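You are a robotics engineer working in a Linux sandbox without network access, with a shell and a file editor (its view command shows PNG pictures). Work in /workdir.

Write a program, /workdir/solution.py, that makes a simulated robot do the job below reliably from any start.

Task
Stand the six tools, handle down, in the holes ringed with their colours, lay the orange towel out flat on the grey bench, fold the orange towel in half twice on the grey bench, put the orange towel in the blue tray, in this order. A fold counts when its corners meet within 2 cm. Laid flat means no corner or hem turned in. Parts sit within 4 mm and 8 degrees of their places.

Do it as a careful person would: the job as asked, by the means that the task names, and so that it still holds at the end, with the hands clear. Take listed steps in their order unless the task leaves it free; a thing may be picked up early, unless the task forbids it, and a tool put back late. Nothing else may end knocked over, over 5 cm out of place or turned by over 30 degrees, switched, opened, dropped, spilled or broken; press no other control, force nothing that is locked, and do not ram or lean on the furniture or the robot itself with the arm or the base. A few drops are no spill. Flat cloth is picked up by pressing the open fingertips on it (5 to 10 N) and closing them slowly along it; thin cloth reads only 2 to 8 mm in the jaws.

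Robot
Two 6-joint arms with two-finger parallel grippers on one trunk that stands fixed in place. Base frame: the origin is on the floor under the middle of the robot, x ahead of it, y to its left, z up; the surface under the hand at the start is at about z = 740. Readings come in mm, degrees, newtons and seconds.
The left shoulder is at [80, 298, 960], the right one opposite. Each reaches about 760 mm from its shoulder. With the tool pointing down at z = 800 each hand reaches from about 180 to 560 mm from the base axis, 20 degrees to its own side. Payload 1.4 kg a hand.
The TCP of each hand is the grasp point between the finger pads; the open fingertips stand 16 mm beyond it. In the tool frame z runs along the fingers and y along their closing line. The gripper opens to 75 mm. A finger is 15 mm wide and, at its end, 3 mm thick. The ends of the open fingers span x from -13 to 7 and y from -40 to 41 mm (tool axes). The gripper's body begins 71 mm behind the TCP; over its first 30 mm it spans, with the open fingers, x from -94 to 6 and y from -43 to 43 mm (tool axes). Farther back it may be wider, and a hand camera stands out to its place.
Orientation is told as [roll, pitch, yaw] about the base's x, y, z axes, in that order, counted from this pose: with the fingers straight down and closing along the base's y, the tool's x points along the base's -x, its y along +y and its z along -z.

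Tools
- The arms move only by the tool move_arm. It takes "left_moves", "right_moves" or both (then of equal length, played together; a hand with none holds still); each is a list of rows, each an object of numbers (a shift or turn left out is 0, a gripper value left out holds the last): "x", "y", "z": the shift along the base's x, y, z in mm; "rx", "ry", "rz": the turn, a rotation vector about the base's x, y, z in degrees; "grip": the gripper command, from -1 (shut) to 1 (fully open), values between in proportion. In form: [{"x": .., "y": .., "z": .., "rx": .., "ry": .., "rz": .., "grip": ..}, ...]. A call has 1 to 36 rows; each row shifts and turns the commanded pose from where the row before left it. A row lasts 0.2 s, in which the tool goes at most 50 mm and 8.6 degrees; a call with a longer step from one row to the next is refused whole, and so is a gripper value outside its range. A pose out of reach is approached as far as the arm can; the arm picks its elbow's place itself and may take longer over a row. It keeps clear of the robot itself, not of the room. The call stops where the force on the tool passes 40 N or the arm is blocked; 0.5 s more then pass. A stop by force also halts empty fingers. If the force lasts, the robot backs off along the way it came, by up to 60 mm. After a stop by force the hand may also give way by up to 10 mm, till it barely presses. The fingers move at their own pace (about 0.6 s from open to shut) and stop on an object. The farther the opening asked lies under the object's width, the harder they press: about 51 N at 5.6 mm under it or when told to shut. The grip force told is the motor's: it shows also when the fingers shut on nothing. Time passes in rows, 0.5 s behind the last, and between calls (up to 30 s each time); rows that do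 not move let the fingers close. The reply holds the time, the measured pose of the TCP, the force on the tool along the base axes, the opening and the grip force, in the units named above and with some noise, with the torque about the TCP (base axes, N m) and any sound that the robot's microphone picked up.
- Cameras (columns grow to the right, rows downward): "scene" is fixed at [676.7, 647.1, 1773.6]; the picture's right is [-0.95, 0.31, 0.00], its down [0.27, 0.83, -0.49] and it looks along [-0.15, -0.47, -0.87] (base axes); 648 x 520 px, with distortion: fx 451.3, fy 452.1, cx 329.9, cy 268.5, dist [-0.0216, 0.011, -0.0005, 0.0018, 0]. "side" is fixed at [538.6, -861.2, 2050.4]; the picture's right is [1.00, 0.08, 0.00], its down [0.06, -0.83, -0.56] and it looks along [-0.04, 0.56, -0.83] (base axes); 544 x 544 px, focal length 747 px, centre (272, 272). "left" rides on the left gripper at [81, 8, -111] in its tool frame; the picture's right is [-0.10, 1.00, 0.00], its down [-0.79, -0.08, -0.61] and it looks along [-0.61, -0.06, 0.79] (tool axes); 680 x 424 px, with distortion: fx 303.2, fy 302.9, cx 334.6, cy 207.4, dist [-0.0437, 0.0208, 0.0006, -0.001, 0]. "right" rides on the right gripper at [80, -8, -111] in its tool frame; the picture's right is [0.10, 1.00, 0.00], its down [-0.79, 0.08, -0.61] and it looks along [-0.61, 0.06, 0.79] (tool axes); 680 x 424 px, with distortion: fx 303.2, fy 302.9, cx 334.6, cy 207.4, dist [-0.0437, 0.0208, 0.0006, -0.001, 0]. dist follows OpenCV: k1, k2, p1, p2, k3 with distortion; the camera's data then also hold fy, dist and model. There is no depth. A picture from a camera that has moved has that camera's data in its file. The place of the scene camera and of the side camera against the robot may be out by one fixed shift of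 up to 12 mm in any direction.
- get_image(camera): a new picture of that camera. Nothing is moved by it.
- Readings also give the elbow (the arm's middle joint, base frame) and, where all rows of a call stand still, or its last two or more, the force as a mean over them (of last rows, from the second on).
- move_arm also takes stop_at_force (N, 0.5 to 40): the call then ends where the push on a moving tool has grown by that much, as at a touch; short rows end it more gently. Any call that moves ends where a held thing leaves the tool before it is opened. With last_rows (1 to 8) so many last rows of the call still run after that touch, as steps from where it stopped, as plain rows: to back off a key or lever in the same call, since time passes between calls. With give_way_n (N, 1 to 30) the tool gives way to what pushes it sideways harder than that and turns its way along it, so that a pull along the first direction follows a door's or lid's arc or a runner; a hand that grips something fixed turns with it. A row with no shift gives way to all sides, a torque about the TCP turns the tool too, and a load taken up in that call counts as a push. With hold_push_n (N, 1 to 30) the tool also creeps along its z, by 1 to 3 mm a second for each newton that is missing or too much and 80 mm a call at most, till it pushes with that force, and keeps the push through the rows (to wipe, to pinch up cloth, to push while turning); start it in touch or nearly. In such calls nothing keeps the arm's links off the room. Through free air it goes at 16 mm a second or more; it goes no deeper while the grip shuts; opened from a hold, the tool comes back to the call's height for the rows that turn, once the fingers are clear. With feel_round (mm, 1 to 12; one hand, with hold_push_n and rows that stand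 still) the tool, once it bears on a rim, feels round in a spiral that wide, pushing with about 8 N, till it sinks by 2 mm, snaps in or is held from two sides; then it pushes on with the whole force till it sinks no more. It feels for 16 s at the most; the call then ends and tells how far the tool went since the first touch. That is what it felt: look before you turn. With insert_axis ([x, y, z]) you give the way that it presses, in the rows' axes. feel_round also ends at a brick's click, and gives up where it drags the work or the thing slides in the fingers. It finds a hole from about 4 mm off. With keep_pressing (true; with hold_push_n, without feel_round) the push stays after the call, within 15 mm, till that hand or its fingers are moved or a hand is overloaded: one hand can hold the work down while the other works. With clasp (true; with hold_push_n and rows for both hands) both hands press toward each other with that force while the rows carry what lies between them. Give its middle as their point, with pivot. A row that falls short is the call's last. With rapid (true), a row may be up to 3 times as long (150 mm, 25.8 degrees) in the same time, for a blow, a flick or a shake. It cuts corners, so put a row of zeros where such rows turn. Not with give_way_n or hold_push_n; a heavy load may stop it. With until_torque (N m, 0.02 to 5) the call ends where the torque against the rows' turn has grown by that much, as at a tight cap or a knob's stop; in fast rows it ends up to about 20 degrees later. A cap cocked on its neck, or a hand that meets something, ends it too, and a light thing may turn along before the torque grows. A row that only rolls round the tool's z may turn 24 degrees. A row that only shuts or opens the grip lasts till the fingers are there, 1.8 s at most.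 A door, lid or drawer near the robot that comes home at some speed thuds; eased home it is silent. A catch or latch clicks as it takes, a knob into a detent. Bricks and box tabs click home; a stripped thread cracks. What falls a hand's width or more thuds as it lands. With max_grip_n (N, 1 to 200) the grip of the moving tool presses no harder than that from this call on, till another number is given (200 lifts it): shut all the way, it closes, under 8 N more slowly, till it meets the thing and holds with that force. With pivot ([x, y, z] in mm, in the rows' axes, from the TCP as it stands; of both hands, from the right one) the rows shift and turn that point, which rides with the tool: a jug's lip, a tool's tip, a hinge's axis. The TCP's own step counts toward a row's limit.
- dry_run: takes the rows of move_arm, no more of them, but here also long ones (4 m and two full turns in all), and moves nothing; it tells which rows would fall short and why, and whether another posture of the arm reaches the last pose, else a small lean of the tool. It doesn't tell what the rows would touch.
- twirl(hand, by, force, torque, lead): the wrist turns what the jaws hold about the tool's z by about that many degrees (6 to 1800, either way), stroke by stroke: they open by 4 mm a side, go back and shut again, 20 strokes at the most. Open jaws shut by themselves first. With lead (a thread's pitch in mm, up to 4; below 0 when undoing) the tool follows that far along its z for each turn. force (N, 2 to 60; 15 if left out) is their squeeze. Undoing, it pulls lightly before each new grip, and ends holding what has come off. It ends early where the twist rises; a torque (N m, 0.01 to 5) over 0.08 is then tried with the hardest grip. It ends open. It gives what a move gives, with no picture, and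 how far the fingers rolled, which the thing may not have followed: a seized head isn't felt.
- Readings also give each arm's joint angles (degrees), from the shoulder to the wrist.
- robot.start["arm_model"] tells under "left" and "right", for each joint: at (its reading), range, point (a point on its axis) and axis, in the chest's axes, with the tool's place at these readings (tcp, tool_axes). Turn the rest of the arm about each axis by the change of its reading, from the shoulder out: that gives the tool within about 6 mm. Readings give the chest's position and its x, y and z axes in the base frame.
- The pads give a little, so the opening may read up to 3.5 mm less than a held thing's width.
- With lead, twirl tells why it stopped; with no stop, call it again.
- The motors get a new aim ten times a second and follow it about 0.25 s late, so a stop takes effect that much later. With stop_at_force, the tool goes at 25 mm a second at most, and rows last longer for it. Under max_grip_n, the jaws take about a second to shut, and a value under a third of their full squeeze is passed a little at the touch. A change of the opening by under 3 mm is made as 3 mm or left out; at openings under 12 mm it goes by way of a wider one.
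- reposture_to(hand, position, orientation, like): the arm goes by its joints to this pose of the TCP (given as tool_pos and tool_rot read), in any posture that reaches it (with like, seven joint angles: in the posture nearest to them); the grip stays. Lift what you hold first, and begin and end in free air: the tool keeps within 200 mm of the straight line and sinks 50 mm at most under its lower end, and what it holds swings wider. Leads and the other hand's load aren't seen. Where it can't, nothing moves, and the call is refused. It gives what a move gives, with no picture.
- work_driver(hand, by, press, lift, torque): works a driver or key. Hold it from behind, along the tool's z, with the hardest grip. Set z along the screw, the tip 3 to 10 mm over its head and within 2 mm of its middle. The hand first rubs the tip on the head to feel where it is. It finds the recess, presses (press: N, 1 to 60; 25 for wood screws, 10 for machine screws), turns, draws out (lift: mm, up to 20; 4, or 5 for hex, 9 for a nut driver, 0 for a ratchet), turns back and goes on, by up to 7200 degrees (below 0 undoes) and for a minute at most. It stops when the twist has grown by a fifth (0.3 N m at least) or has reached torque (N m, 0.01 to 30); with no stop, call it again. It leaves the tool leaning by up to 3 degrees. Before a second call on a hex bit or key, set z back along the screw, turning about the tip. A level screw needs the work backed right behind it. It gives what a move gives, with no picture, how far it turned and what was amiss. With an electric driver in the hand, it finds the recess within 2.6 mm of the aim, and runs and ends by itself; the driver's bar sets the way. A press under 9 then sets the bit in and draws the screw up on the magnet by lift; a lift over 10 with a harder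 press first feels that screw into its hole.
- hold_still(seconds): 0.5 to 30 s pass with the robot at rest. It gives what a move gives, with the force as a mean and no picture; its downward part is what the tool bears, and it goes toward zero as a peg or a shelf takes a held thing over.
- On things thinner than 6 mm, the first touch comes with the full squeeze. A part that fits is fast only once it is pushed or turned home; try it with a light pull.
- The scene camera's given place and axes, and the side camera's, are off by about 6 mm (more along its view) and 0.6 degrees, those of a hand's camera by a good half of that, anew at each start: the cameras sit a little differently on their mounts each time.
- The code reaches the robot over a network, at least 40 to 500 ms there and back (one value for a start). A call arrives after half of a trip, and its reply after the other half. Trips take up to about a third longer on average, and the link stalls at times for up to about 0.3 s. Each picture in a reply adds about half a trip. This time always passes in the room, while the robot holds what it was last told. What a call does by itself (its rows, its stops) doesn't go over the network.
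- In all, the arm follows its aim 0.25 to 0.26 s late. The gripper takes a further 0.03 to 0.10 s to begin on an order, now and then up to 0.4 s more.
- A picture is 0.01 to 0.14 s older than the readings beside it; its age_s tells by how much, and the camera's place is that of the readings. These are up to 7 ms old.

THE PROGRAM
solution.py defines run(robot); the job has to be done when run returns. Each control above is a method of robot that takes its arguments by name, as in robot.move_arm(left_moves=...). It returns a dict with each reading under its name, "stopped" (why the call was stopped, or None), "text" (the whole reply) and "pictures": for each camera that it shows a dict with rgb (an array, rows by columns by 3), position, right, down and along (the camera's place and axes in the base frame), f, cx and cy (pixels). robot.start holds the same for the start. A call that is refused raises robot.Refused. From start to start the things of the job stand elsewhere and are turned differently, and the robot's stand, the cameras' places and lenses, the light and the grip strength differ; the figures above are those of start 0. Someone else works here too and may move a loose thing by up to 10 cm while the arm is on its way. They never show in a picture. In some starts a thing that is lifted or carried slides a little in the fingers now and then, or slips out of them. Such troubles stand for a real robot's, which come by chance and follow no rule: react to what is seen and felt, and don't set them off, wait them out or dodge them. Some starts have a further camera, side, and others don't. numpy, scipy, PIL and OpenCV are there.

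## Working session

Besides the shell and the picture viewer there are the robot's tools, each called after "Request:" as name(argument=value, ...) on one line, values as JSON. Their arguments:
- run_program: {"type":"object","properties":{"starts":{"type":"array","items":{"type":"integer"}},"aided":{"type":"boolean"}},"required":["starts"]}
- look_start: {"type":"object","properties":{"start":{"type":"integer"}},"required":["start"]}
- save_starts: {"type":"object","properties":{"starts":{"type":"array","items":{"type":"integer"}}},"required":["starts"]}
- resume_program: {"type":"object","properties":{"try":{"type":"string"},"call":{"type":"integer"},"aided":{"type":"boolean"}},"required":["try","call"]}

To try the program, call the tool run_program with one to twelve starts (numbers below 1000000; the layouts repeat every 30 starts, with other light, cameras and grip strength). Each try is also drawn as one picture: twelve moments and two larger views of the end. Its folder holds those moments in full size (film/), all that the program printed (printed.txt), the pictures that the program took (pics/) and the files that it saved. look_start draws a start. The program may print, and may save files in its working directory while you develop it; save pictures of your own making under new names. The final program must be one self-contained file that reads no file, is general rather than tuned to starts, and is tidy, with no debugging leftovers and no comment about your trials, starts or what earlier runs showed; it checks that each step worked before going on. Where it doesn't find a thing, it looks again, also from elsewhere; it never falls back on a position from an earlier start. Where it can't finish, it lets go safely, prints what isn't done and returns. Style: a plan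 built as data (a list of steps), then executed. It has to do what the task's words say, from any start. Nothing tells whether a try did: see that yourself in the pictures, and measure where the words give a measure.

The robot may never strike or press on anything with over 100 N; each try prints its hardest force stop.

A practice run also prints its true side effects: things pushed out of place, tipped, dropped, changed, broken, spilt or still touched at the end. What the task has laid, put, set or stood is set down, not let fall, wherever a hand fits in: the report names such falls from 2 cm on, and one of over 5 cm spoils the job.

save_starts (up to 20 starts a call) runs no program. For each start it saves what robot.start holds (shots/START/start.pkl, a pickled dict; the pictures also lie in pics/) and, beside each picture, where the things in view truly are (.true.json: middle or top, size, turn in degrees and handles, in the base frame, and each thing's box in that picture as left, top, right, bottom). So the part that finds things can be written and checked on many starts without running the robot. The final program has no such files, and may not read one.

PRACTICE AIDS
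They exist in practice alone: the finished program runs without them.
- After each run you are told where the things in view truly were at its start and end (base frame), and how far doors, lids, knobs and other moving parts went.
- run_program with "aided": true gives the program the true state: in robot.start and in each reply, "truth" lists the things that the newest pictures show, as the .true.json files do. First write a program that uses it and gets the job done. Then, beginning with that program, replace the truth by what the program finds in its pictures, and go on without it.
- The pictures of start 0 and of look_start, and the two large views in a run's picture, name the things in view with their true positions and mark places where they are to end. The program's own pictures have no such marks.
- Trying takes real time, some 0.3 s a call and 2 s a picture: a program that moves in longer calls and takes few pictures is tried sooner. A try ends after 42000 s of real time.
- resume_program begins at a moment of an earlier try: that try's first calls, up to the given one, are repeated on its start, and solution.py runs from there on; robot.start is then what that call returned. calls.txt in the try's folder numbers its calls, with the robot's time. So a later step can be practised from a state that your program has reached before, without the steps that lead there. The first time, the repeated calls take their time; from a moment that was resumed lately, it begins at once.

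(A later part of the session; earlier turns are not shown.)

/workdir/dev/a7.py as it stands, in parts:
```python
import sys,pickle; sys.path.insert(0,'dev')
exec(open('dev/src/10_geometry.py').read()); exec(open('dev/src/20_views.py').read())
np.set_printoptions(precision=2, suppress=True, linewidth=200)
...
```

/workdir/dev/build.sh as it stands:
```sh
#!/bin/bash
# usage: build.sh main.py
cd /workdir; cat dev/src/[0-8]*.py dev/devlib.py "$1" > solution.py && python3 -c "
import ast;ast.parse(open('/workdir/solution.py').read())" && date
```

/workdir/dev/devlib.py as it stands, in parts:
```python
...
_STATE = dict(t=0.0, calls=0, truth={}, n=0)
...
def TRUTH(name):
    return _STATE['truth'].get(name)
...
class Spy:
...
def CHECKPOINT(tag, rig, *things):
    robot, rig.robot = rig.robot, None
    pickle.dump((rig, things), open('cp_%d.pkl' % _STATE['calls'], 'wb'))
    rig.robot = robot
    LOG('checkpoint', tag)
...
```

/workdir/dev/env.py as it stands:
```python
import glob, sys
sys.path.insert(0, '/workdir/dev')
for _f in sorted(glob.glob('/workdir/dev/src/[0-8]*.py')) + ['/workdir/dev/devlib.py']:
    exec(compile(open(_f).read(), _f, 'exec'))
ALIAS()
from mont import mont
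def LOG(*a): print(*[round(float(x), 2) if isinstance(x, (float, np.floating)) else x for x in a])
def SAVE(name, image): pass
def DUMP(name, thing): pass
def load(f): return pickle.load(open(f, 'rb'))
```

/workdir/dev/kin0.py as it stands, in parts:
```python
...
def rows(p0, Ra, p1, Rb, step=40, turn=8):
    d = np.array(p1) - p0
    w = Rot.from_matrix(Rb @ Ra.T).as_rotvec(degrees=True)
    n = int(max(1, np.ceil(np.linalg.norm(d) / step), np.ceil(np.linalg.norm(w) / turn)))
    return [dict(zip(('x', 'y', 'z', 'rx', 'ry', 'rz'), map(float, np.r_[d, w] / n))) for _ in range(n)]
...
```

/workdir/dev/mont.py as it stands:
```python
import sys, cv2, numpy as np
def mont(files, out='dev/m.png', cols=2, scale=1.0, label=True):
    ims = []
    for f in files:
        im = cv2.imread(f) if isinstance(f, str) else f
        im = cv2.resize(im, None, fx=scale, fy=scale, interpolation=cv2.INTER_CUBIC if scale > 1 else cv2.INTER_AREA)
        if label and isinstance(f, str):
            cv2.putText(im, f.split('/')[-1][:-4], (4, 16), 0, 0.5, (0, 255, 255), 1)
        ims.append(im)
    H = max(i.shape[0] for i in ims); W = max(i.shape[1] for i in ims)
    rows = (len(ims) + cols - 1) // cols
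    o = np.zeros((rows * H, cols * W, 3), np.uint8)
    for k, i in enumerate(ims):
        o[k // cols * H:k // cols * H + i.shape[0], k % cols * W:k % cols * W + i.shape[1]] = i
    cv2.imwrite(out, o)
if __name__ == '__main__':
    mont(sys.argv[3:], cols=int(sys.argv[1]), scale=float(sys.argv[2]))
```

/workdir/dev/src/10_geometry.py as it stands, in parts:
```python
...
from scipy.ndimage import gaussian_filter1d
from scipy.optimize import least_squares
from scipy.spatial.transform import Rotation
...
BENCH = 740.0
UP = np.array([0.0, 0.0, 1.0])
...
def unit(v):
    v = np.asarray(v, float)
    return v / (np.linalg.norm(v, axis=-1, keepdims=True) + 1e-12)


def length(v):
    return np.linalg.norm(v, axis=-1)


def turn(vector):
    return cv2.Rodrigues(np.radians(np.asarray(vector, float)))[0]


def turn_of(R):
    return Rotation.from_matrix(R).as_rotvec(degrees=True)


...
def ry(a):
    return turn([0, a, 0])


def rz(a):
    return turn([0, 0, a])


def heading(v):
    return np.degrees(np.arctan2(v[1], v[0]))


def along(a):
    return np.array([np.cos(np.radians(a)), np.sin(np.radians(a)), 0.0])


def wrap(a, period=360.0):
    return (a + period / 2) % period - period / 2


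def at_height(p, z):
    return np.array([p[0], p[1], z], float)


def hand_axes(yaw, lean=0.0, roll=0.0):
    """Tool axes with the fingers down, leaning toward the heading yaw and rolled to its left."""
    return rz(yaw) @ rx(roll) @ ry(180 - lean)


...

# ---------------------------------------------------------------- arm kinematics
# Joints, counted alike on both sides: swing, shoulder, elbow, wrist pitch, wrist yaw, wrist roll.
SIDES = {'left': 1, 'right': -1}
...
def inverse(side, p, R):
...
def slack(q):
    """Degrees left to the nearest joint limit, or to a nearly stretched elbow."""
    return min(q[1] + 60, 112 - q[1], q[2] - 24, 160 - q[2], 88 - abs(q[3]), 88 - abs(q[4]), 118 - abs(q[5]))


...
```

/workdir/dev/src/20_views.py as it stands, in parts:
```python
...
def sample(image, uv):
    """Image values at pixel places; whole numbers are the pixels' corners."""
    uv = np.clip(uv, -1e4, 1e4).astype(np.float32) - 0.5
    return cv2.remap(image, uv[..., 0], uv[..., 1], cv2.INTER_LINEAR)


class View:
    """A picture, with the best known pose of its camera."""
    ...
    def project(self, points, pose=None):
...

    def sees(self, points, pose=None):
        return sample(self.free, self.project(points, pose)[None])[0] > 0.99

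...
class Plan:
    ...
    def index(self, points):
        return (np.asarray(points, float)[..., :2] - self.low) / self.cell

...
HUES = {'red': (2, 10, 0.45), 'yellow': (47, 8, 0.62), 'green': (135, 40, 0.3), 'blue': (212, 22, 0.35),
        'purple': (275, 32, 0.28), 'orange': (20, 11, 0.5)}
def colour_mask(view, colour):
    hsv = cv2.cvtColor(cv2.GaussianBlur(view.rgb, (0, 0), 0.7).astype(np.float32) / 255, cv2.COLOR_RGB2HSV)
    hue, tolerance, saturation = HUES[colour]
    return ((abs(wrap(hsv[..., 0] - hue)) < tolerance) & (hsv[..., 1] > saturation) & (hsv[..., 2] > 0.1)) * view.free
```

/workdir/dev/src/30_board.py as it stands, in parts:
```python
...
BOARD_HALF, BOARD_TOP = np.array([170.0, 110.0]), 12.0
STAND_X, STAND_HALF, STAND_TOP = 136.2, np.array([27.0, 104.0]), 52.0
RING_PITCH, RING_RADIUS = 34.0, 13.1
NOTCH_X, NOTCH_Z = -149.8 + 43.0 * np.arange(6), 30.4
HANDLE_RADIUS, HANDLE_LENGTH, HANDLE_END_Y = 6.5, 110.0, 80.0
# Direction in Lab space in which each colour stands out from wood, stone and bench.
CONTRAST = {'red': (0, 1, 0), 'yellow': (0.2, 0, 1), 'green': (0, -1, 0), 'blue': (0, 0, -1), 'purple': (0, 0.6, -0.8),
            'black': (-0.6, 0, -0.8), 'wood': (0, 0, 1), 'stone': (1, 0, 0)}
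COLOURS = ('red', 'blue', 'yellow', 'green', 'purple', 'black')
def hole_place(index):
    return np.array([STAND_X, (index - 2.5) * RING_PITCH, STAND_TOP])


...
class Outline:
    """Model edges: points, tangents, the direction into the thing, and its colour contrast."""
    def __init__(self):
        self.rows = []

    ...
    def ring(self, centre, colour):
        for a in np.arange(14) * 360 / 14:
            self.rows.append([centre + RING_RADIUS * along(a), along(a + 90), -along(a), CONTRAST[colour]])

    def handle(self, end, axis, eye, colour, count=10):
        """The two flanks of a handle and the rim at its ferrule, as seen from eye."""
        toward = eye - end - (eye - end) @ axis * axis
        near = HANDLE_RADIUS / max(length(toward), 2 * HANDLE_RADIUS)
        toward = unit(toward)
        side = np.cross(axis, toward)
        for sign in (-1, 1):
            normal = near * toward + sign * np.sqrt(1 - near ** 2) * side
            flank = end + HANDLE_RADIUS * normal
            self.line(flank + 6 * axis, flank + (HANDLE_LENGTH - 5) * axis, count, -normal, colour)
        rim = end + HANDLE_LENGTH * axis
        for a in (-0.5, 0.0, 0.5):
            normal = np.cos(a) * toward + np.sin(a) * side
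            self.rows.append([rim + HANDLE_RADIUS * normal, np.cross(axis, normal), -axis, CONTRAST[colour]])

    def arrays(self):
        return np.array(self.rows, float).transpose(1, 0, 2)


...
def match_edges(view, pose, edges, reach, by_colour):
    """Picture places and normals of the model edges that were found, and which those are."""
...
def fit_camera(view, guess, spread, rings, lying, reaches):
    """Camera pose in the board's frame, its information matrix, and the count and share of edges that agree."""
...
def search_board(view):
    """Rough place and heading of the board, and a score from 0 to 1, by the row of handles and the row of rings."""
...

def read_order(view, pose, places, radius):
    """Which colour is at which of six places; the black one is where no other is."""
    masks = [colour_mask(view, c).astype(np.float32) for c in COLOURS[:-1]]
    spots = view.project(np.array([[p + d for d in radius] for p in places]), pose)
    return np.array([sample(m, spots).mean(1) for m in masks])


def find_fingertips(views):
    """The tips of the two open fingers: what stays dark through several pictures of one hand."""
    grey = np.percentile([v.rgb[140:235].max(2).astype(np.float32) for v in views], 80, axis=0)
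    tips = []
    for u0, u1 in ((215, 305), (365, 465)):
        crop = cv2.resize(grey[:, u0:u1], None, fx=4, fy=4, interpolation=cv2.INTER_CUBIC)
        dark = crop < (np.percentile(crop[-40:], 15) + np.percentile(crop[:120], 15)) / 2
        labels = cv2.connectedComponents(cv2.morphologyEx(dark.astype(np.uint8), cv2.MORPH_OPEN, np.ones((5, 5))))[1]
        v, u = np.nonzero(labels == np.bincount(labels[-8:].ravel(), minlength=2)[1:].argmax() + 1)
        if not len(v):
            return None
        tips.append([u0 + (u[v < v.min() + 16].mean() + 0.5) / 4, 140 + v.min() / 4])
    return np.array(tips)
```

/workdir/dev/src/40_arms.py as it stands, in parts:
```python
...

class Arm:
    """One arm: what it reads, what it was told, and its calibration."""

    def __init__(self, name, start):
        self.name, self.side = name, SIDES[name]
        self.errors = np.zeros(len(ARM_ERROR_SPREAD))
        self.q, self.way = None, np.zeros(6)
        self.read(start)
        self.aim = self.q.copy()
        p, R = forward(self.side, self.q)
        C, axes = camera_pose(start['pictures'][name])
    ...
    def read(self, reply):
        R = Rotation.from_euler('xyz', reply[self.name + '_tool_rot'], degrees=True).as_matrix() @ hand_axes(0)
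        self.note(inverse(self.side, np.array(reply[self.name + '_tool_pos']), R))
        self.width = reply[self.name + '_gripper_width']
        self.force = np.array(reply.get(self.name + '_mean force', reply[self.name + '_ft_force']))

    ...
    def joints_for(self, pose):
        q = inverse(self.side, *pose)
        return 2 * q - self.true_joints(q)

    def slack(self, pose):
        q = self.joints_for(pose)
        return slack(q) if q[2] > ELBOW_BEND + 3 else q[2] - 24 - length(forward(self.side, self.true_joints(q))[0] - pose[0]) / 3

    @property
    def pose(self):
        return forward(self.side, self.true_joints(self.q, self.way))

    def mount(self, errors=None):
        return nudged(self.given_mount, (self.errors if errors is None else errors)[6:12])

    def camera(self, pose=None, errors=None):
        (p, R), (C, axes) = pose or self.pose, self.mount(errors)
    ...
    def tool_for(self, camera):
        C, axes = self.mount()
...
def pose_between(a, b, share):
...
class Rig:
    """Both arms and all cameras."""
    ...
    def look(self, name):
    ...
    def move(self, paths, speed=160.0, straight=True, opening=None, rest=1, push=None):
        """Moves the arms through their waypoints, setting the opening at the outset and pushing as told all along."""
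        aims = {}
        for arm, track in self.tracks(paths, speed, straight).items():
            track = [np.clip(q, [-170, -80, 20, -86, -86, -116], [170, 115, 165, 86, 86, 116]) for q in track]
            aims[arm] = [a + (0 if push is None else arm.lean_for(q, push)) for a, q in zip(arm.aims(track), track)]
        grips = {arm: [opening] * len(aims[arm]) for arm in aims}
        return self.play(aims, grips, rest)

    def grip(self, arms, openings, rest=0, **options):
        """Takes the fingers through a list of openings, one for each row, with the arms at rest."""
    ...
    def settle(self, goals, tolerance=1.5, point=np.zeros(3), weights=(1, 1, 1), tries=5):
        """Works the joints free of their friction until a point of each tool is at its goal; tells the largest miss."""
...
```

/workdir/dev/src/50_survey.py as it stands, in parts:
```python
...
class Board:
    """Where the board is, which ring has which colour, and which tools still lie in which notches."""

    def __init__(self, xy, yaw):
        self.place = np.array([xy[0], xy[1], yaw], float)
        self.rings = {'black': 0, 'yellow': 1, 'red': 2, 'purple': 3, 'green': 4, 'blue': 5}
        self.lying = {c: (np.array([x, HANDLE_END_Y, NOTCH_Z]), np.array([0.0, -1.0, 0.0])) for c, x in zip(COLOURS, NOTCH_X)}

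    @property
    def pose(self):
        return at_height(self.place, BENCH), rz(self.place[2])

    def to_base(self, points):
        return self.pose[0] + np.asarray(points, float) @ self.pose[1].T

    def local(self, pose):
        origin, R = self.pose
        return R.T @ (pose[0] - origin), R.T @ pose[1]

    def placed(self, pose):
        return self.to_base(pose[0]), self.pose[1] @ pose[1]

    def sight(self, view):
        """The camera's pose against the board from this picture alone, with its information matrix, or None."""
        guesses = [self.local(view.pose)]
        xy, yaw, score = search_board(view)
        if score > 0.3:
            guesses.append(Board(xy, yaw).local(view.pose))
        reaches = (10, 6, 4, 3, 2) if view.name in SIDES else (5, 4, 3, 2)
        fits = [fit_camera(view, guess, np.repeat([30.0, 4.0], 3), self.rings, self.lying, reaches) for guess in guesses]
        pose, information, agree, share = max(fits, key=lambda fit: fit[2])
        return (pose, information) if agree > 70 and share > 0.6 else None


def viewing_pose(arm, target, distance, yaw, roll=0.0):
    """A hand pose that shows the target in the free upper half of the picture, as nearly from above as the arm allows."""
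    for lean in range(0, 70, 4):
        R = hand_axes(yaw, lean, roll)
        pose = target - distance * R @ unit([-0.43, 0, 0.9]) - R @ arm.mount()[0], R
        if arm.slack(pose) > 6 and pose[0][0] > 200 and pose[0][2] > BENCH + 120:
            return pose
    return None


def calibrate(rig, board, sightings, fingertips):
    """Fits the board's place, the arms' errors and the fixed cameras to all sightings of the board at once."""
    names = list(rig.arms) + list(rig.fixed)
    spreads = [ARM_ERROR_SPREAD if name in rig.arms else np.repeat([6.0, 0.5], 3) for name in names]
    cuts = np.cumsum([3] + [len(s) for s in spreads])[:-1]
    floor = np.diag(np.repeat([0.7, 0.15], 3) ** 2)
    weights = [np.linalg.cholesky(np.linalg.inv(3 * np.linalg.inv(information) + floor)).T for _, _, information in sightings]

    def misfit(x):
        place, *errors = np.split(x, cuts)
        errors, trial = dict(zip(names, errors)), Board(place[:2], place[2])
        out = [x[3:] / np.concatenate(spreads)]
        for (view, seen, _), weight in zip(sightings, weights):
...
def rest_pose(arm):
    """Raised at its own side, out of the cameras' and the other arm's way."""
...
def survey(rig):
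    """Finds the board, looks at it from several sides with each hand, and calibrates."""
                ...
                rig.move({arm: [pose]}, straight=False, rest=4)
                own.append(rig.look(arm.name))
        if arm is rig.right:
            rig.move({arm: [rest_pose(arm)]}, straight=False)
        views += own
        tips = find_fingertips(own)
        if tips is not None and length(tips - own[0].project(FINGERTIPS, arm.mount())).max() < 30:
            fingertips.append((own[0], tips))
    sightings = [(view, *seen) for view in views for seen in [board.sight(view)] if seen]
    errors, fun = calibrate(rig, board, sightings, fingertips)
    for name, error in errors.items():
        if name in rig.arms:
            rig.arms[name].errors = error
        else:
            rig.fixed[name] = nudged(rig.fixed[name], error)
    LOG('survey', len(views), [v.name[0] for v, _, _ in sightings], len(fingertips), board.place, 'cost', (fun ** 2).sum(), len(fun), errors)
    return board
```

View /workdir/dev/m.png

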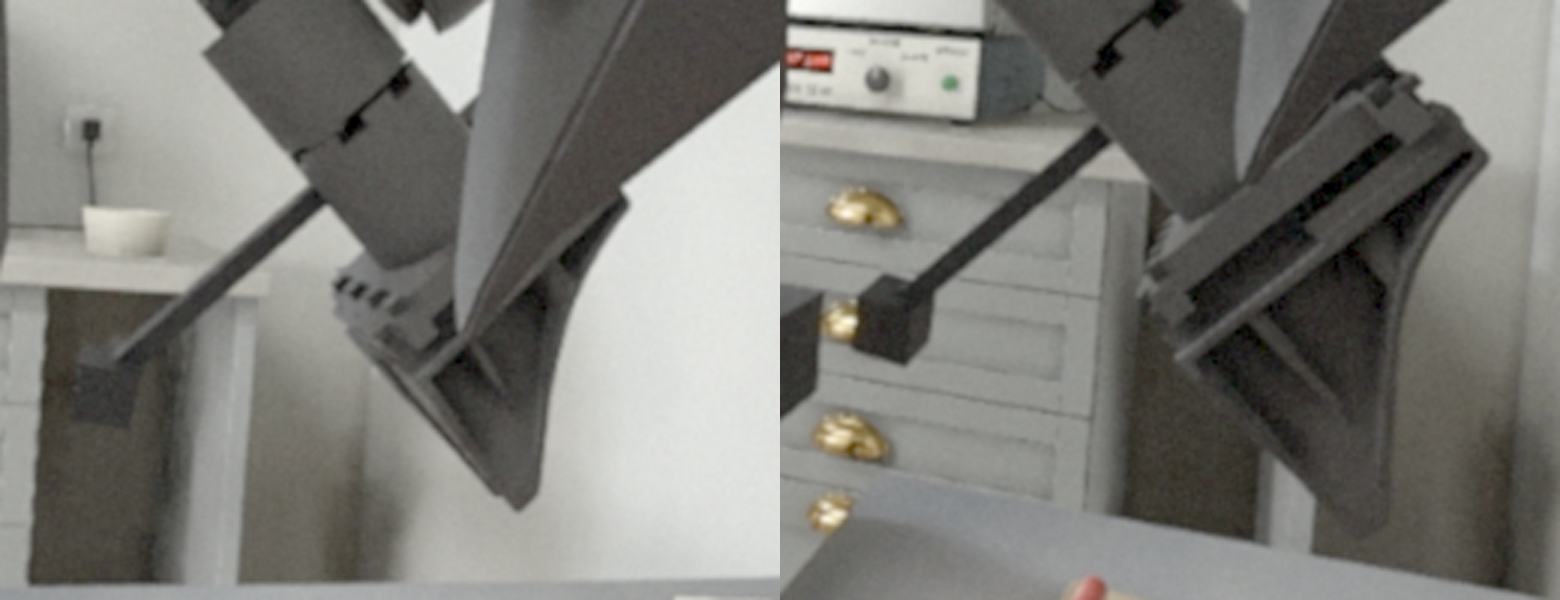

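```bash
cd /workdir && cat > dev/b2.py <<'E'
exec(open('dev/env.py').read())
import json
s=load('shots/0/start.pkl')
print([j['range'] for j in s['arm_model']['left']['joints']] if 'joints' in s['arm_model']['left'] else s['arm_model']['left'])
print(s['left_joint angles'], inverse(1,np.array(s['left_tool_pos']),hand_axes(0)))
for n in range(20):
    t=json.load(open(glob.glob(f'shots/{n}/**/*scene*.true.json',recursive=True)[0]))
    t=t if isinstance(t,list) else t['things']
    b=[o for o in t if o['name']=='tool board'][0]
    B=Board(b['centre'][:2], wrap(b['yaw']+90,180))
    qs=[inverse(1,B.to_base([x,18,z]),hand_axes(B.place[2]-90,-22)) for x in NOTCH_X for z in (34,100)]
    qi=[inverse(1,B.to_base(hole_place(i)+[-4,0,z]),hand_axes(B.place[2],67)) for i in range(6) for z in (27,90)]
    print(n,B.place,'pick',np.min(qs,0),np.max(qs,0),'\n      ins',np.min(qi,0),np.max(qi,0)) if n in (0,1) or min(map(slack,qs+qi))<5 else None
print([o for o in t if 'green' in o['name'] or 'hole' in o['name']][:3], [o['name'] for o in t])
E
python3 dev/b2.py
```

```text
{'at': [6.12, 0.0, 0.0, 104.46, 74.56, 89.71, 5.58], 'range': [[-148.0, 173.0], [-88.0, 118.0], [0.0, 0.0], [2.0, 175.0], [-88.0, 88.0], [2.0, 178.0], [-118.0, 118.0]], 'point': [[60.0, 300.0, -40.9], [79.9, 297.8, 0.0], [79.9, 297.8, 0.0], [79.9, 297.8, 264.0], [330.7, 270.9, 260.9], [371.2, 266.6, 187.6], [332.5, 270.6, 151.6]], 'axis': [[0.0, 0.0, -1.0], [0.1067, 0.9943, 0.0], [0.0, 0.0, 0.0], [0.1067, 0.9943, 0.0], [0.1067, 0.9943, 0.0], [0.9942, -0.1067, 0.017], [-0.0164, 0.0069, 0.9998]], 'slides': [False, False, False, False, False, False, False], 'tcp': [290.7, 270.1, 19.9], 'tool_axes': [[-0.9998, 0.0095, -0.0164], [0.0096, 0.9999, -0.0068], [0.0164, -0.0069, -0.9998]]}
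[6.1, 0.0, 0.0, 104.5, 74.6, 89.7, 5.6] [ -6.3   0.9 103.7  75.3  -0.   -6.3]
0 [486. 256.   6.] pick [-26.8  25.2  27.5  39.1 -20.7  55.2] [-13.7  75.5 118.   87.2 -18.4  68.9] 
      ins [-16.6  31.8 103.  -44.2 -20.8  -9.3] [  5.5  46.7 115.1 -25.8  -0.4  -0.2]
1 [491. 231.  -9.] pick [-25.7  20.   40.3  29.9 -21.7  72.1] [-18.7  70.8 125.7  77.  -21.   79.5] 
      ins [-20.2  34.7 106.  -41.4 -10.3  -4.4] [  2.   45.6 109.9 -28.7  10.1   4.4]
9 [502. 260.  20.] pick [-27.4  35.8  13.8  51.4 -18.9  40.5] [-10.4  87.4 101.   97.3 -14.7  57.7] 
      ins [-14.5  31.1  91.5 -43.9 -31.4 -15. ] [  5.4  51.6 116.2 -17.7 -13.4  -5.8]
19 [514. 240.   7.] pick [-27.3  31.6  13.8  44.6 -20.4  53.7] [-14.5  87.3 107.7  94.3 -18.   67. ] 
      ins [-17.5  36.   92.1 -40.1 -22.4 -10.1] [  3.1  51.8 107.6 -20.6  -3.6  -1.5]
[{'name': 'green rubber shaper', 'centre': [493.0, 243.0, 770.0], 'size': [13.0, 13.0, 147.0], 'yaw': 7.0, 'tilt': 90, 'foot_top_z': [762.0, 778.0], 'box': [377, 152, 385, 196]}, {'name': 'black hole punch', 'centre': [579.0, 251.0, 770.0], 'size': [13.0, 13.0, 155.0], 'yaw': 7.0, 'tilt': 90, 'foot_top_z': [762.0, 778.0], 'box': [410, 152, 419, 198]}] ['tool stand', 'red mop brush', 'blue ball stylus', 'yellow sponge stick', 'green rubber shaper', 'purple liner brush', 'black hole punch', 'orange towel', 'grey bench', 'blue tray', 'tool board', 'blue tray']
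```

```bash
cd /workdir && python3 - <<'E'
import re
def sub(f,a,b):
    s=open(f).read(); assert a in s,(f,a); open(f,'w').write(s.replace(a,b))
g='dev/src/10_geometry.py'
sub(g,"""# ---------------------------------------------------------------- arm kinematics""","""def chain(a, b):
    \"\"\"The pose b, given in the frame a, as seen from outside that frame.\"\"\"
    return a[0] + a[1] @ b[0], a[1] @ b[1]


def undo(pose):
    return -pose[1].T @ pose[0], pose[1].T


def raised(pose, height):
    return pose[0] + height * UP, pose[1]


def swing_onto(a, b):
    \"\"\"The least turn that takes the direction a to b.\"\"\"
    return turn(unit(np.cross(a, b)) * np.degrees(np.arctan2(length(np.cross(a, b)), np.dot(a, b))))


# ---------------------------------------------------------------- arm kinematics""")
sub(g,"160 - q[2]","170 - q[2]")
sub(g,"from scipy.optimize import least_squares","from scipy.optimize import least_squares, linear_sum_assignment")
v='dev/src/20_views.py'
sub(v,"""    hue, tolerance, saturation = HUES[colour]
""","""    if colour == 'black':
        level = np.percentile(hsv[..., 2], 70)
        return (hsv[..., 2] < 0.42 * level) * (hsv[..., 1] * hsv[..., 2] < 0.09) * view.free
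    hue, tolerance, saturation = HUES[colour]
""")
sub(v,"""    def sees(self, points, pose=None):""","""    def hide(self, parts):
        \"\"\"Marks what lies behind these convex parts as not to be read.\"\"\"
        for part in parts:
            if ((part - self.pose[0]) @ self.pose[1][:, 2]).min() > 5:
                cv2.fillConvexPoly(self.free, cv2.convexHull(np.round(np.clip(self.project(part), -4000, 4000)).astype(np.int32)), 0)

    def sees(self, points, pose=None):""")
a='dev/src/40_arms.py'
sub(a,"""

class Arm:""","""
# Cuts through a finger: tool z, the x of its slanting edge, its thickness.
FINGER_CUTS = ((16, -7, 3), (-10, -29, 9), (-32, -49, 15), (-42, -65, 19), (-55, -95, 24), (-70, -97, 27))


def box_corners(low, high):
    return np.array([[x, y, z] for x in (low[0], high[0]) for y in (low[1], high[1]) for z in (low[2], high[2])], float)


def gripper_parts(opening):
    \"\"\"Convex parts of the hand, each by its corners in the tool's frame.\"\"\"
    parts = [box_corners((-94, -43, -101), (6, 43, -71)), box_corners((-80, -35, -200), (-8, 35, -101)), box_corners((72, -20, -134), (96, 20, -109))]
    for side in (-1, 1):
        cuts = [[(x, side * (opening / 2 + y), z) for x in (7, edge) for y in (0, thickness)] for z, edge, thickness in FINGER_CUTS]
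        parts += [np.array(a + b, float) for a, b in zip(cuts, cuts[1:])]
    return parts


def gripper_points(opening):
    \"\"\"Points all over the hand, in the tool's frame.\"\"\"
    pairs = [(a, b) for part in gripper_parts(opening) for k, a in enumerate(part) for b in part[k + 1:]]
    return np.unique(np.round([a + s * (b - a) for a, b in pairs for s in np.linspace(0, 1, 5)]), axis=0)


class Arm:""")
sub(a,"[170, 115, 165, 86, 86, 116]","[170, 115, 172, 86, 86, 116]")
b='dev/src/30_board.py'
s=open(b).read()
i=s.index("def read_order"); j=s.index("def find_fingertips")
s=s[:i]+'''def read_colours(view, xy, yaw):
    """For each colour but black, how much of it shows in each notch and on each ring."""
    notches = [[(x + dx, y, NOTCH_Z) for dx in (-4, 0, 4) for y in np.linspace(-20, 70, 8)] for x in NOTCH_X]
    rings = [[hole_place(k) + r * along(a) for r in (8, 11) for a in range(0, 360, 30)] for k in range(6)]
    spots = view.project(np.array(notches + rings) @ rz(yaw).T + at_height(xy, BENCH))
    return np.array([sample(colour_mask(view, c).astype(np.float32), spots).mean(1) for c in COLOURS[:-1]])


def assign_colours(amounts):
    """The place of each colour among six; black is where no other is."""
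    return dict(zip(COLOURS, linear_sum_assignment(np.vstack([amounts, np.zeros(6)]), maximize=True)[1].tolist()))


'''+s[j:]
open(b,'w').write(s)
u='dev/src/50_survey.py'
s=open(u).read()
i=s.index("    def __init__(self, xy, yaw):"); j=s.index("    @property")
s=s[:i]+'''    def __init__(self, xy, yaw):
        self.place = np.array([xy[0], xy[1], yaw], float)
        self.rings, self.notches, self.lying, self.standing = {}, {}, {}, set()

    def learn_colours(self, views):
        found = [(view, *search_board(view)) for view in views]
        amounts = sum(read_colours(view, xy, yaw) for view, xy, yaw, score in found if score > 0.3)
        self.notches, self.rings = assign_colours(amounts[:, :6]), assign_colours(amounts[:, 6:])
        self.lying = {colour: self.in_notch(colour) for colour in COLOURS}

    def in_notch(self, colour):
        return np.array([NOTCH_X[self.notches[colour]], HANDLE_END_Y, NOTCH_Z]), np.array([0.0, -1.0, 0.0])

    def in_hole(self, colour):
        return hole_place(self.rings[colour]) - HOLE_DEPTH * UP, UP

'''+s[j:]
s=s.replace('''        origin, R = self.pose
        return R.T @ (pose[0] - origin), R.T @ pose[1]
''','''        return chain(undo(self.pose), pose)
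''').replace("        return self.to_base(pose[0]), self.pose[1] @ pose[1]\n","        return chain(self.pose, pose)\n")
s=s.replace('''        return (pose, information) if agree > 70 and share > 0.6 else None
''','''        return (pose, information) if agree > 70 and share > 0.6 else None

    def anchor(self, view):
        """Restates the view's pose in the board's frame, as the picture shows it; returns that frame as the camera's arm reckons it."""
        pose, _, agree, share = fit_camera(view, self.local(view.pose), np.repeat([1.5, 0.4], 3), self.rings, self.lying, (6, 4, 3, 2))
        LOG('   anchor', view.name, agree, share, pose[0] - self.local(view.pose)[0], turn_of(pose[1] @ self.local(view.pose)[1].T))
        if agree < 25 or share < 0.4:
            return None
        frame, view.pose = chain(view.pose, undo(pose)), pose
        return frame

    def clearance(self, points, but=None):
        """The least distance of these points, given in the board's frame, from the bench and all on the board."""
        boxes = [((0, 0, 0), (*BOARD_HALF, BOARD_TOP)), ((STAND_X, 0, 0), (*STAND_HALF, STAND_TOP))]
        boxes += [((-40, y, 0), (130, 4, RAIL_TOP)) for y in RAIL_Y]
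        gaps = [points[:, 2].min()]
        for centre, half in boxes:
            outside = abs(points - centre) - half
            gaps.append((length(np.maximum(outside, 0)) + np.minimum(outside.max(1), 0)).min())
        for colour, (end, axis) in {**self.lying, **{c: self.in_hole(c) for c in self.standing}}.items():
            if colour != but:
                s = np.clip((points - end) @ axis, 0, TOOL_LENGTH)
                gaps.append((length(points - end - np.outer(s, axis)) - np.where(s > HANDLE_LENGTH + 15, HEAD_RADIUS, HANDLE_RADIUS)).min())
        return min(gaps)
''')
s=s.replace('''    sightings = [(view''','''    board.learn_colours(views)
    sightings = [(view''')
open(u,'w').write(s)
sub(b,"HANDLE_RADIUS, HANDLE_LENGTH, HANDLE_END_Y = 6.5, 110.0, 80.0","""HANDLE_RADIUS, HANDLE_LENGTH, HANDLE_END_Y = 6.5, 110.0, 80.0
TOOL_LENGTH, HEAD_RADIUS = 155.0, 11.0
RAIL_Y, RAIL_TOP = (-12.0, 60.0), 28.0""")
sub(b,"RING_PITCH, RING_RADIUS = 34.0, 13.1","RING_PITCH, RING_RADIUS, HOLE_DEPTH = 34.0, 13.1, 26.0")
E
cat > dev/src/60_tools.py <<'E'


# ---------------------------------------------------------------- standing the tools
# A handle is given as (end, axis): the middle of its free end, and the direction from there to the head.

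GRASP_LEAN, GRASP_OPENING, LET_GO_OPENING = 22.0, 34.0, 26.0


def handle_in(frame, handle):
    return frame[0] + frame[1] @ handle[0], frame[1] @ handle[1]


def handle_scores(views, colour, ends, axes):
    """For each of many handles, how much more of the colour the views show on it than around it."""
    s = np.linspace(4, HANDLE_LENGTH - 4, 14)
    total = 0
    for view in views:
        mask = cv2.GaussianBlur(colour_mask(view, colour).astype(np.float32), (0, 0), 1.0)
        side = unit(np.cross(axes, ends - view.pose[0]))[:, None]

        def amount(stations, offset):
            return sample(mask, view.project(ends[:, None] + stations[:, None] * axes[:, None] + offset * side))

        flanks = amount(s, -3.5) + amount(s, 3.5) - amount(s, -10) - amount(s, 10)
        beyond = amount(np.array([-4.0, -10, -16, HANDLE_LENGTH + 4, HANDLE_LENGTH + 10]), 0)
        total = total + (flanks.sum(1) / 2 - beyond.sum(1)) / len(s)
    return total / len(views)


def fit_handle(views, colour, handle, frame, spread, with_end=True):
    """Fits a handle to the edges in the views; spread tells its freedom in the frame's axes. Also tells the share of edges that agree."""
    middle = handle[0] + HANDLE_LENGTH / 2 * handle[1]

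    def trial(x):
        axis = turn(frame @ x[3:]) @ handle[1]
        return middle + frame @ x[:3] - HANDLE_LENGTH / 2 * axis, axis

    def edges_in(view, x):
        outline = Outline()
        outline.handle(*trial(x), view.pose[0], colour, 20, with_end)
        return outline.arrays()

    x = np.zeros(6)
    for reach in (7, 4, 3, 2):
        matches = [match_edges(view, view.pose, edges_in(view, x), reach, reach > 2) for view in views]

        def misfit(y):
            across = np.concatenate([((view.project(edges_in(view, y)[0][found]) - uv) * normal).sum(1)
                                     for view, (uv, normal, found) in zip(views, matches)]) / max(reach / 5, 0.5)
            return np.concatenate([np.sign(across) * np.sqrt(np.log1p(across ** 2)), y / spread])

        solved = least_squares(misfit, x, method='lm', max_nfev=60)
        x = solved.x
    in_view = sum(view.sees(edges_in(view, x)[0]).sum() for view in views)
    return trial(x), (abs(solved.fun[:-6]) < 1.3).sum() / max(in_view, 20)


def plan_grasp(arm, board, colour, handle):
    """The hand's pose in the board's frame that takes this lying handle with most room and reach, camera toward its end."""
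    end, axis = handle
    level = along(heading(axis))
    points = np.vstack([gripper_points(GRASP_OPENING), gripper_points(2 * HANDLE_RADIUS)])
    best = (-np.inf, None)
    for roll in (0, -8, 8, -16, 16, -24, 24):
        tilt = swing_onto(level, axis) @ turn(roll * level)
        R = tilt @ hand_axes(heading(axis), -GRASP_LEAN)
        for station in (50, 56, 62, 68):
            for height in (4, 7, 10, 12):
                pose = end + station * axis + height * tilt @ UP, R
                reach = min(arm.slack(board.placed(raised(pose, up))) for up in (0, 60))
                if reach > 2:
                    room = board.clearance(pose[0] + points @ R.T, but=colour)
                    merit = min(room, 3.5) + 0.2 * min(reach, 10) - 0.03 * abs(roll) - 0.2 * height + 0.06 * station
                    best = max(best, (merit, pose, room, reach, roll, station, height), key=lambda b: b[0])
    LOG('  grasp', best[0], *best[2:])
    return best[1]


def watching_pose(rig, board, colour):
    """Where the right hand sees a hole from the side, past the tools that stand."""
    target = board.to_base(hole_place(board.rings[colour]) + 20 * UP)
    for distance in range(300, 520, 20):
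        R = hand_axes(board.place[2] + 58, 50)
        pose = target - distance * R @ unit([-0.43, 0, 0.9]) - R @ rig.right.mount()[0], R
        if rig.right.slack(pose) > 5:
            return pose
    return rest_pose(rig.right)


def upright_pose(held, end):
    """The hand's pose, in the board's frame, that holds the tool upright with its handle's end at this place."""
    R = hand_axes(0, 90 - GRASP_LEAN)
    R = swing_onto(R @ held[1], UP) @ R
    return end - R @ held[0], R


def take_tool(rig, board, colour):
    """Picks a tool out of its notch; returns its handle in the tool's frame."""
    arm, handle = rig.left, board.lying[colour]
    grasp = plan_grasp(arm, board, colour, handle)
    hover = board.placed(raised(grasp, 55))
    rig.move({arm: [raised(hover, 40), hover], rig.right: [rest_pose(rig.right)] * 2}, opening=GRASP_OPENING, rest=3)
    view = rig.look('left')
    frame = board.anchor(view)
    seen, share = fit_handle([view], colour, handle, np.eye(3), np.array([3, 8, 0.5, 0.3, 1, 2.0]))
    LOG('  lying', seen[0], seen[1] * 57.3, share)
    DUMP('hover', view)
    grasp = chain(frame, (grasp[0] + seen[0] - handle[0], grasp[1]))
    rig.move({arm: [raised(grasp, 25)]}, speed=90, rest=2)
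    rig.settle({arm: raised(grasp, 25)}, 2.0, weights=(1, 1, 0.4))
    rig.move({arm: [grasp]}, speed=50, rest=2)
    LOG('  settled', rig.settle({arm: grasp}, 1.3), arm.pose[0] - grasp[0])
    rig.grip([arm], [24, 16, 0], rest=2)
    held = handle_in(undo(arm.pose), handle_in(frame, seen))
    LOG('  held', held[0], held[1] * 57.3, arm.width, arm.force)
    del board.lying[colour]
    rig.move({arm: [raised(grasp, 25)]}, speed=60, rest=0)
    return held[0] * [1, 0, 1], unit(held[1] * [1, 0, 1])


def measure_held(rig, board, colour, held):
    """Looks at the held tool with both hands; returns its handle in the tool's frame and the board's frame as the left arm reckons it."""
    arm = rig.left
    views = [rig.look('right'), rig.look('left')]
    frames = [board.anchor(view) for view in views]
    tool = arm.tool_for(views[1].pose)
    views[0].hide([tool[0] + part @ tool[1].T for part in gripper_parts(arm.width)])
    DUMP('held', (views, tool, held, colour))
    trials = [(R @ (held[0] + slide * held[1]), R @ held[1]) for angle in range(-24, 25, 2) for R in [ry(angle)] for slide in range(-24, 25, 2)]
    ends, axes = np.array([handle_in(tool, t) for t in trials]).transpose(1, 0, 2)
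    scores = handle_scores(views, colour, ends, axes)
    k = scores.argmax()
    seen, share = fit_handle(views, colour, (ends[k], axes[k]), tool[1], np.array([4, 1.5, 4, 1.5, 4, 1.5]))
    found = handle_in(undo(tool), seen)
    LOG('  measured', scores[k], share, found[0], found[1] * 57.3, 'over hole', seen[0] - hole_place(board.rings[colour]), seen[1] * 57.3)
    return found, frames[1]


def stand_tool(rig, board, colour):
    arm = rig.left
    held = take_tool(rig, board, colour)
    hole = hole_place(board.rings[colour])
    watch = watching_pose(rig, board, colour)
    lifted = arm.pose[0] + 70 * UP, arm.pose[1]
    rig.move({arm: [lifted, board.placed(upright_pose(held, hole + [-65, 0, 50])), board.placed(upright_pose(held, hole + 22 * UP))],
              rig.right: [rig.right.pose, pose_between(rig.right.pose, watch, 0.6), watch]}, speed=120, rest=3)
    for height in (8, 5):
        held, frame = measure_held(rig, board, colour, held)
        goal = chain(frame, upright_pose(held, hole + height * UP))
        rig.move({arm: [goal]}, speed=40, rest=2)
        LOG('  settled', rig.settle({arm: goal}, 0.9, held[0], (1, 1, 0.5)), handle_in(undo(frame), handle_in(arm.pose, held))[0] - hole)
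    for depth in (7, 16, HOLE_DEPTH):
        rig.move({arm: [chain(frame, upright_pose(held, hole - depth * UP))]}, speed=25, rest=2)
        LOG('  down', depth, handle_in(undo(frame), handle_in(arm.pose, held))[0] - hole, arm.force)
    DUMP('in', [rig.look('right'), rig.look('left')])
    rig.grip([arm], [17, LET_GO_OPENING], rest=2)
    p, R = arm.pose
    back = -frame[1][:, 0]
    rig.move({arm: [(p + 35 * back + 12 * UP, R), (p + 70 * back + 70 * UP, R)]}, speed=70, rest=1)
    board.standing.add(colour)
    DUMP('after', [rig.look('right')])
    LOG('  truth', [(o['centre'], o['tilt'], o['foot_top_z']) for n, o in _STATE['truth'].items() if n.startswith(colour + ' ') and 'tray' not in n])
E
python3 - <<'E'
f='/workdir/dev/src/30_board.py'
s=open(f).read()
s=s.replace('''    def handle(self, end, axis, eye, colour, count=10):
        """The two flanks of a handle and the rim at its ferrule, as seen from eye."""''','''    def handle(self, end, axis, eye, colour, count=10, with_end=False):
        """The two flanks of a handle, the rim at its ferrule and perhaps its end, as seen from eye."""''')
s=s.replace('''            self.rows.append([rim + HANDLE_RADIUS * normal, np.cross(axis, normal), -axis, CONTRAST[colour]])
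''','''            self.rows.append([rim + HANDLE_RADIUS * normal, np.cross(axis, normal), -axis, CONTRAST[colour]])
            if with_end:
                normal = normal * np.sign((eye - end) @ axis)
                self.rows.append([end + END_RADIUS * normal, np.cross(axis, normal), axis, CONTRAST[colour]])
''')
s=s.replace("TOOL_LENGTH, HEAD_RADIUS = 155.0, 11.0","TOOL_LENGTH, HEAD_RADIUS, END_RADIUS = 155.0, 11.0, 4.0")
open(f,'w').write(s)
E
cat > dev/t2.py <<'E'

def run(robot):
    robot = Spy(robot)
    rig = Rig(robot)
    board = survey(rig)
    LOG(board.rings, board.notches, TRUTH('tool board'))
    CHECKPOINT('surveyed', rig, board)
    for colour in ('green', 'purple', 'black'):
        LOG(colour)
        stand_tool(rig, board, colour)
E
cat > dev/b3.py <<'E'
exec(open('dev/env.py').read())
import time
s=load('shots/9/start.pkl')
class Rb: start=s
rig=Rig(Rb)
for pl in ([502,260,20],[361,300,-20],[514,240,7]):
    B=Board(pl[:2],pl[2]); B.learn_colours([View('scene',s['pictures']['scene'],rig.fixed['scene'])])
    print(B.rings,B.notches)
    for c in ('green','purple','yellow','black','blue','red'):
        t=time.time(); g=plan_grasp(rig.left,B,c,B.lying[c]); 
        held=handle_in(undo(g),B.lying.pop(c)); 
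        P=upright_pose(held,hole_place(B.rings[c])-38*UP)
        print('     ',c,round(time.time()-t,2),'ins room',round(B.clearance(P[0]+gripper_points(26)@P[1].T),1),round(rig.left.slack(B.placed(P))), watching_pose(rig,B,c)[0])
        B.standing.add(c)
E
python3 dev/b3.py
```

```text
{'red': 2, 'blue': 5, 'yellow': 1, 'green': 0, 'purple': 3, 'black': 4} {'red': 0, 'blue': 1, 'yellow': 2, 'green': 3, 'purple': 4, 'black': 5}
  grasp 8.18 4.12 10.37 0 68 7
      green 0.08 ins room 17.5 56 [594.6 -35.6 906. ]
  grasp 7.34 3.73 13.85 8 68 10
      purple 0.08 ins room 7.7 46 [559.7  60.3 906. ]
  grasp 8.18 4.12 16.93 0 68 7
      yellow 0.1 ins room 6.7 53 [587.   15.3 901. ]
  grasp 6.38 3.59 21.63 16 56 10
      black 0.06 ins room -3.0 41 [548.1  92.2 906. ]
  grasp 8.18 4.12 21.36 0 68 7
      blue 0.11 ins room 5.9 41 [532.4 105.2 911. ]
  grasp 8.18 4.12 24.49 0 68 7
      red 0.12 ins room 5.9 50 [575.4  47.3 901. ]
{'red': 2, 'blue': 5, 'yellow': 1, 'green': 0, 'purple': 3, 'black': 4} {'red': 0, 'blue': 1, 'yellow': 2, 'green': 3, 'purple': 4, 'black': 5}
  grasp 8.18 4.12 25.2 0 68 7
      green 0.12 ins room 17.5 19 [333.5  85.6 876. ]
  grasp 8.18 4.12 25.59 0 68 7
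      purple 0.12 ins room 7.7 25 [368.4 181.4 876. ]
  grasp 8.18 4.12 21.73 0 68 7
      yellow 0.11 ins room 6.7 20 [345.1 117.5 876. ]
  grasp 7.79 3.11 25.89 0 68 7
      black 0.12 ins room 5.8 28 [380.  213.4 876. ]
  grasp 8.18 4.12 11.6 0 68 7
      blue 0.1 ins room 5.9 33 [391.7 245.3 876. ]
  grasp 7.1 3.73 8.82 -8 68 10
      red 0.07 ins room 5.9 21 [356.8 149.5 876. ]
{'red': 2, 'blue': 5, 'yellow': 1, 'green': 0, 'purple': 3, 'black': 4} {'red': 0, 'blue': 1, 'yellow': 2, 'green': 3, 'purple': 4, 'black': 5}
  grasp 8.18 4.12 15.49 0 68 7
      green 0.09 ins room 17.5 55 [586.8  36.5 876. ]
  grasp 7.34 3.73 19.82 8 68 10
      purple 0.08 ins room 7.7 47 [566.2 120.2 881. ]
  grasp 8.18 4.12 22.51 0 68 7
      yellow 0.1 ins room 6.7 52 [582.7  70.2 876. ]
  grasp 6.38 3.59 27.63 16 56 10
      black 0.06 ins room -3.0 44 [553.9 136.4 886. ]
  grasp 8.18 4.12 27.39 0 68 7
      blue 0.11 ins room 5.9 45 [541.6 152.6 891. ]
  grasp 8.18 4.12 30.89 0 68 7
      red 0.12 ins room 5.9 49 [578.6 104.  876. ]
```

```bash
cd /workdir && sed -i 's/- 0.2 \* height + 0.06 \* station/- 0.3 * height + 0.06 * station/' dev/src/60_tools.py && dev/build.sh dev/t2.py
```

```text
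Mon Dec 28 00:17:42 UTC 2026
```

Request:
run_program(starts=[1], aided=true)

```text
start 1: the program crashed; ended at 117 s after 63 calls; force stops 0; side effects: ct purple is still touched; picture: runs/007_start1/film.png
truly, at the start (base frame, mm): tool stand middle [625.0, 211.0, 772.0], turned -99.0 degrees; red mop brush middle [343.0, 256.0, 770.0], turned -9.0 degrees; blue ball stylus middle [386.0, 251.0, 770.0], turned -9.0 degrees; yellow sponge stick middle [428.0, 244.0, 770.0], turned -9.0 degrees; green rubber shaper middle [471.0, 241.0, 770.0], turned -9.0 degrees; purple liner brush middle [513.0, 231.0, 770.0], turned -9.0 degrees; black hole punch middle [556.0, 224.0, 770.0], turned -9.0 degrees; orange towel middle [509.0, -27.0, 762.0], its own corners [[435.0, 19.0, 743.0], [503.0, -89.0, 745.0], [628.0, -125.0, 747.0], [494.0, 34.0, 764.0]], 30% lying open; grey bench top [530.0, -35.0, 740.0], turned -90.0 degrees; blue tray top [501.0, -352.0, 744.0], turned -89.0 degrees; tool board middle [491.0, 231.0, 754.0], turned -99.0 degrees
truly, at the end (base frame, mm): tool stand middle [625.0, 211.0, 772.0], turned -99.0 degrees; red mop brush middle [343.0, 256.0, 770.0], turned -9.0 degrees; blue ball stylus middle [386.0, 251.0, 770.0], turned -9.0 degrees; yellow sponge stick middle [428.0, 244.0, 770.0], turned -9.0 degrees; green rubber shaper middle [632.0, 262.0, 833.0], turned 5.0 degrees; purple liner brush middle [627.0, 230.0, 891.0], turned 6.0 degrees; black hole punch middle [555.0, 224.0, 770.0], turned -9.0 degrees; orange towel middle [509.0, -27.0, 762.0], its own corners [[435.0, 19.0, 743.0], [503.0, -89.0, 745.0], [628.0, -125.0, 747.0], [494.0, 34.0, 764.0]], 30% lying open; grey bench top [530.0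, -35.0, 740.0], turned -90.0 degrees; blue tray top [501.0, -352.0, 744.0], turned -89.0 degrees; tool board middle [490.0, 231.0, 754.0], turned -99.0 degrees
Traceback (most recent call last):
  File "solution.py", line 1027, in run
    stand_tool(rig, board, colour)
    ~~~~~~~~~~^^^^^^^^^^^^^^^^^^^^
  File "solution.py", line 956, in stand_tool
    goal = chain(frame, upright_pose(held, hole + height * UP))
  File "solution.py", line 76, in chain
    return a[0] + a[1] @ b[0], a[1] @ b[1]
           ~^^^
TypeError: 'NoneType' object is not subscriptable
```

```bash
cd /workdir && cut -c1-230 runs/007_start1/log.txt; ls runs/007_start1; cat > dev/show.py <<'E'
exec(open('/workdir/dev/env.py').read())
# usage: show.py cols scale pkl...   shows the views inside the dumps, hand views turned upright
def views_in(o):
    if isinstance(o, View) or type(o).__name__=='View': return [o]
    if isinstance(o,(list,tuple)): return [v for x in o for v in views_in(x)]
    return []
ims=[]
for f in sys.argv[3:]:
    for v in views_in(load(f)):
        im=v.rgb[...,::-1].copy()
        ims.append(cv2.rotate(im,cv2.ROTATE_180) if v.name in SIDES else im)
mont(ims,'/workdir/dev/m.png',int(sys.argv[1]),float(sys.argv[2]))
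E
python3 dev/show.py 2 1 runs/007_start1/d00[1345]*.pkl
```

```text
  44.4 #25 survey 13 ['s', 's', 'l', 'r', 'r', 'r', 'r', 'r', 'l', 'l', 'l', 'l', 'l'] 2 [484.7 230.   -8.9] cost 100.17 124 {'left': array([ 0. ,  0.2,  0.1,  1.1,  0.4, -1.7,  1. ,  1.1, -3.3, -0.1, -0.1,  0.6, -0.1]), 'right': 
  44.4 #25 {'red': 2, 'blue': 5, 'yellow': 1, 'green': 4, 'purple': 3, 'black': 0} {'red': 0, 'blue': 1, 'yellow': 2, 'green': 3, 'purple': 4, 'black': 5} {'name': 'tool board', 'centre': [491.0, 231.0, 754.0], 'size': [220.0, 340
  44.4 #25 checkpoint surveyed
  44.4 #25 green
  44.4 #25   grasp 7.66 4.94 34.1 0 56 4
  60.1 #27    anchor left 197 0.79 [0.2 1.6 0.3] [ 0.2 -0.3 -0.1]
  60.1 #27   lying [-20.7  80.4  30. ] [ -0.1 -57.3  -0.1] 1.0
  67.0 #32   settled 0.43 [ 0.1  0.3 -0.3]
  68.6 #33   held [50.1  0.5 24.2] [-53.1  -0.1 -21.5] 11.6 [ 0.5 -0.1  1. ]
  77.6 #37    anchor right 158 0.82 [1.5 1.2 2. ] [-0.2 -0.1  0. ]
  77.6 #37    anchor left 84 0.97 [4.4 2.9 0.9] [-0.1 -0.2  0.1]
  77.6 #37   measured 0.42 0.88 [51.1  1.1 23.6] [-53.2  -0.4 -21.4] over hole [ 1.3  2.1 21.6] [ 0.4 -0.4 57.3]
  82.3 #40   settled 0.72 [ 0.7 -0.1  8.4]
  82.3 #42    anchor right 151 0.79 [2.  1.1 1.8] [-0.1 -0.2  0.1]
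  82.3 #42    anchor left 97 0.94 [ 4.8 -0.2  0.2] [-0.  -0.1 -0.1]
  82.3 #42   measured 0.45 0.9 [51.1  1.1 23.5] [-53.1  -0.2 -21.5] over hole [ 0.2 -3.8  8.4] [-0.5  0.1 57.3]
  86.9 #45   settled 0.3 [0.1 0.1 4.4]
  88.5 #46   down 7 [ 0.7  0.1 -6.2] [-0.  -0.4  2. ]
  89.9 #47   down 16 [ -0.8   0.1 -16.4] [ 0.5 -0.5  1.5]
  91.3 #48   down 26.0 [ -0.6  -0.1 -26. ] [ 0.5 -0.1  1.9]
  95.6 #53   truth [([632.0, 262.0, 834.0], 1, [760.0, 907.0])]
  95.6 #53 purple
  95.6 #53   grasp 7.66 4.94 26.93 0 56 4
 101.7 #55    anchor left 181 0.78 [0.6 0.7 1.1] [ 0.3 -0.3 -0.1]
 101.7 #55   lying [22.4 80.2 29.9] [ -0.1 -57.3  -0.1] 1.0
 106.1 #58   settled 0.83 [-0.6  0.2 -0.5]
 108.1 #59   held [50.7 -1.7 24.4] [-53.2  -0.1 -21.4] 11.6 [ 2.9 -0.9 -0.4]
 117.0 #63    anchor right 150 0.81 [2.1 0.8 1.3] [-0.  -0.1  0.1]
 117.0 #63    anchor left 18 0.19 [ 0.6 -2.8 -0.8] [ 0.1 -0.1 -0.7]
 117.0 #63   measured 0.29 0.67 [58.8  0.3 48.7] [-41.9   0.4 -39.1] over hole [502.3 205.5 743.4] [-20.    3.4  53.6]
calls.txt
cp_25.pkl
d001_hover.pkl
d002_held.pkl
d003_held.pkl
d004_in.pkl
d005_after.pkl
d006_hover.pkl
d007_held.pkl
film
film.png
log.txt
pics
printed.txt
solution.py
```

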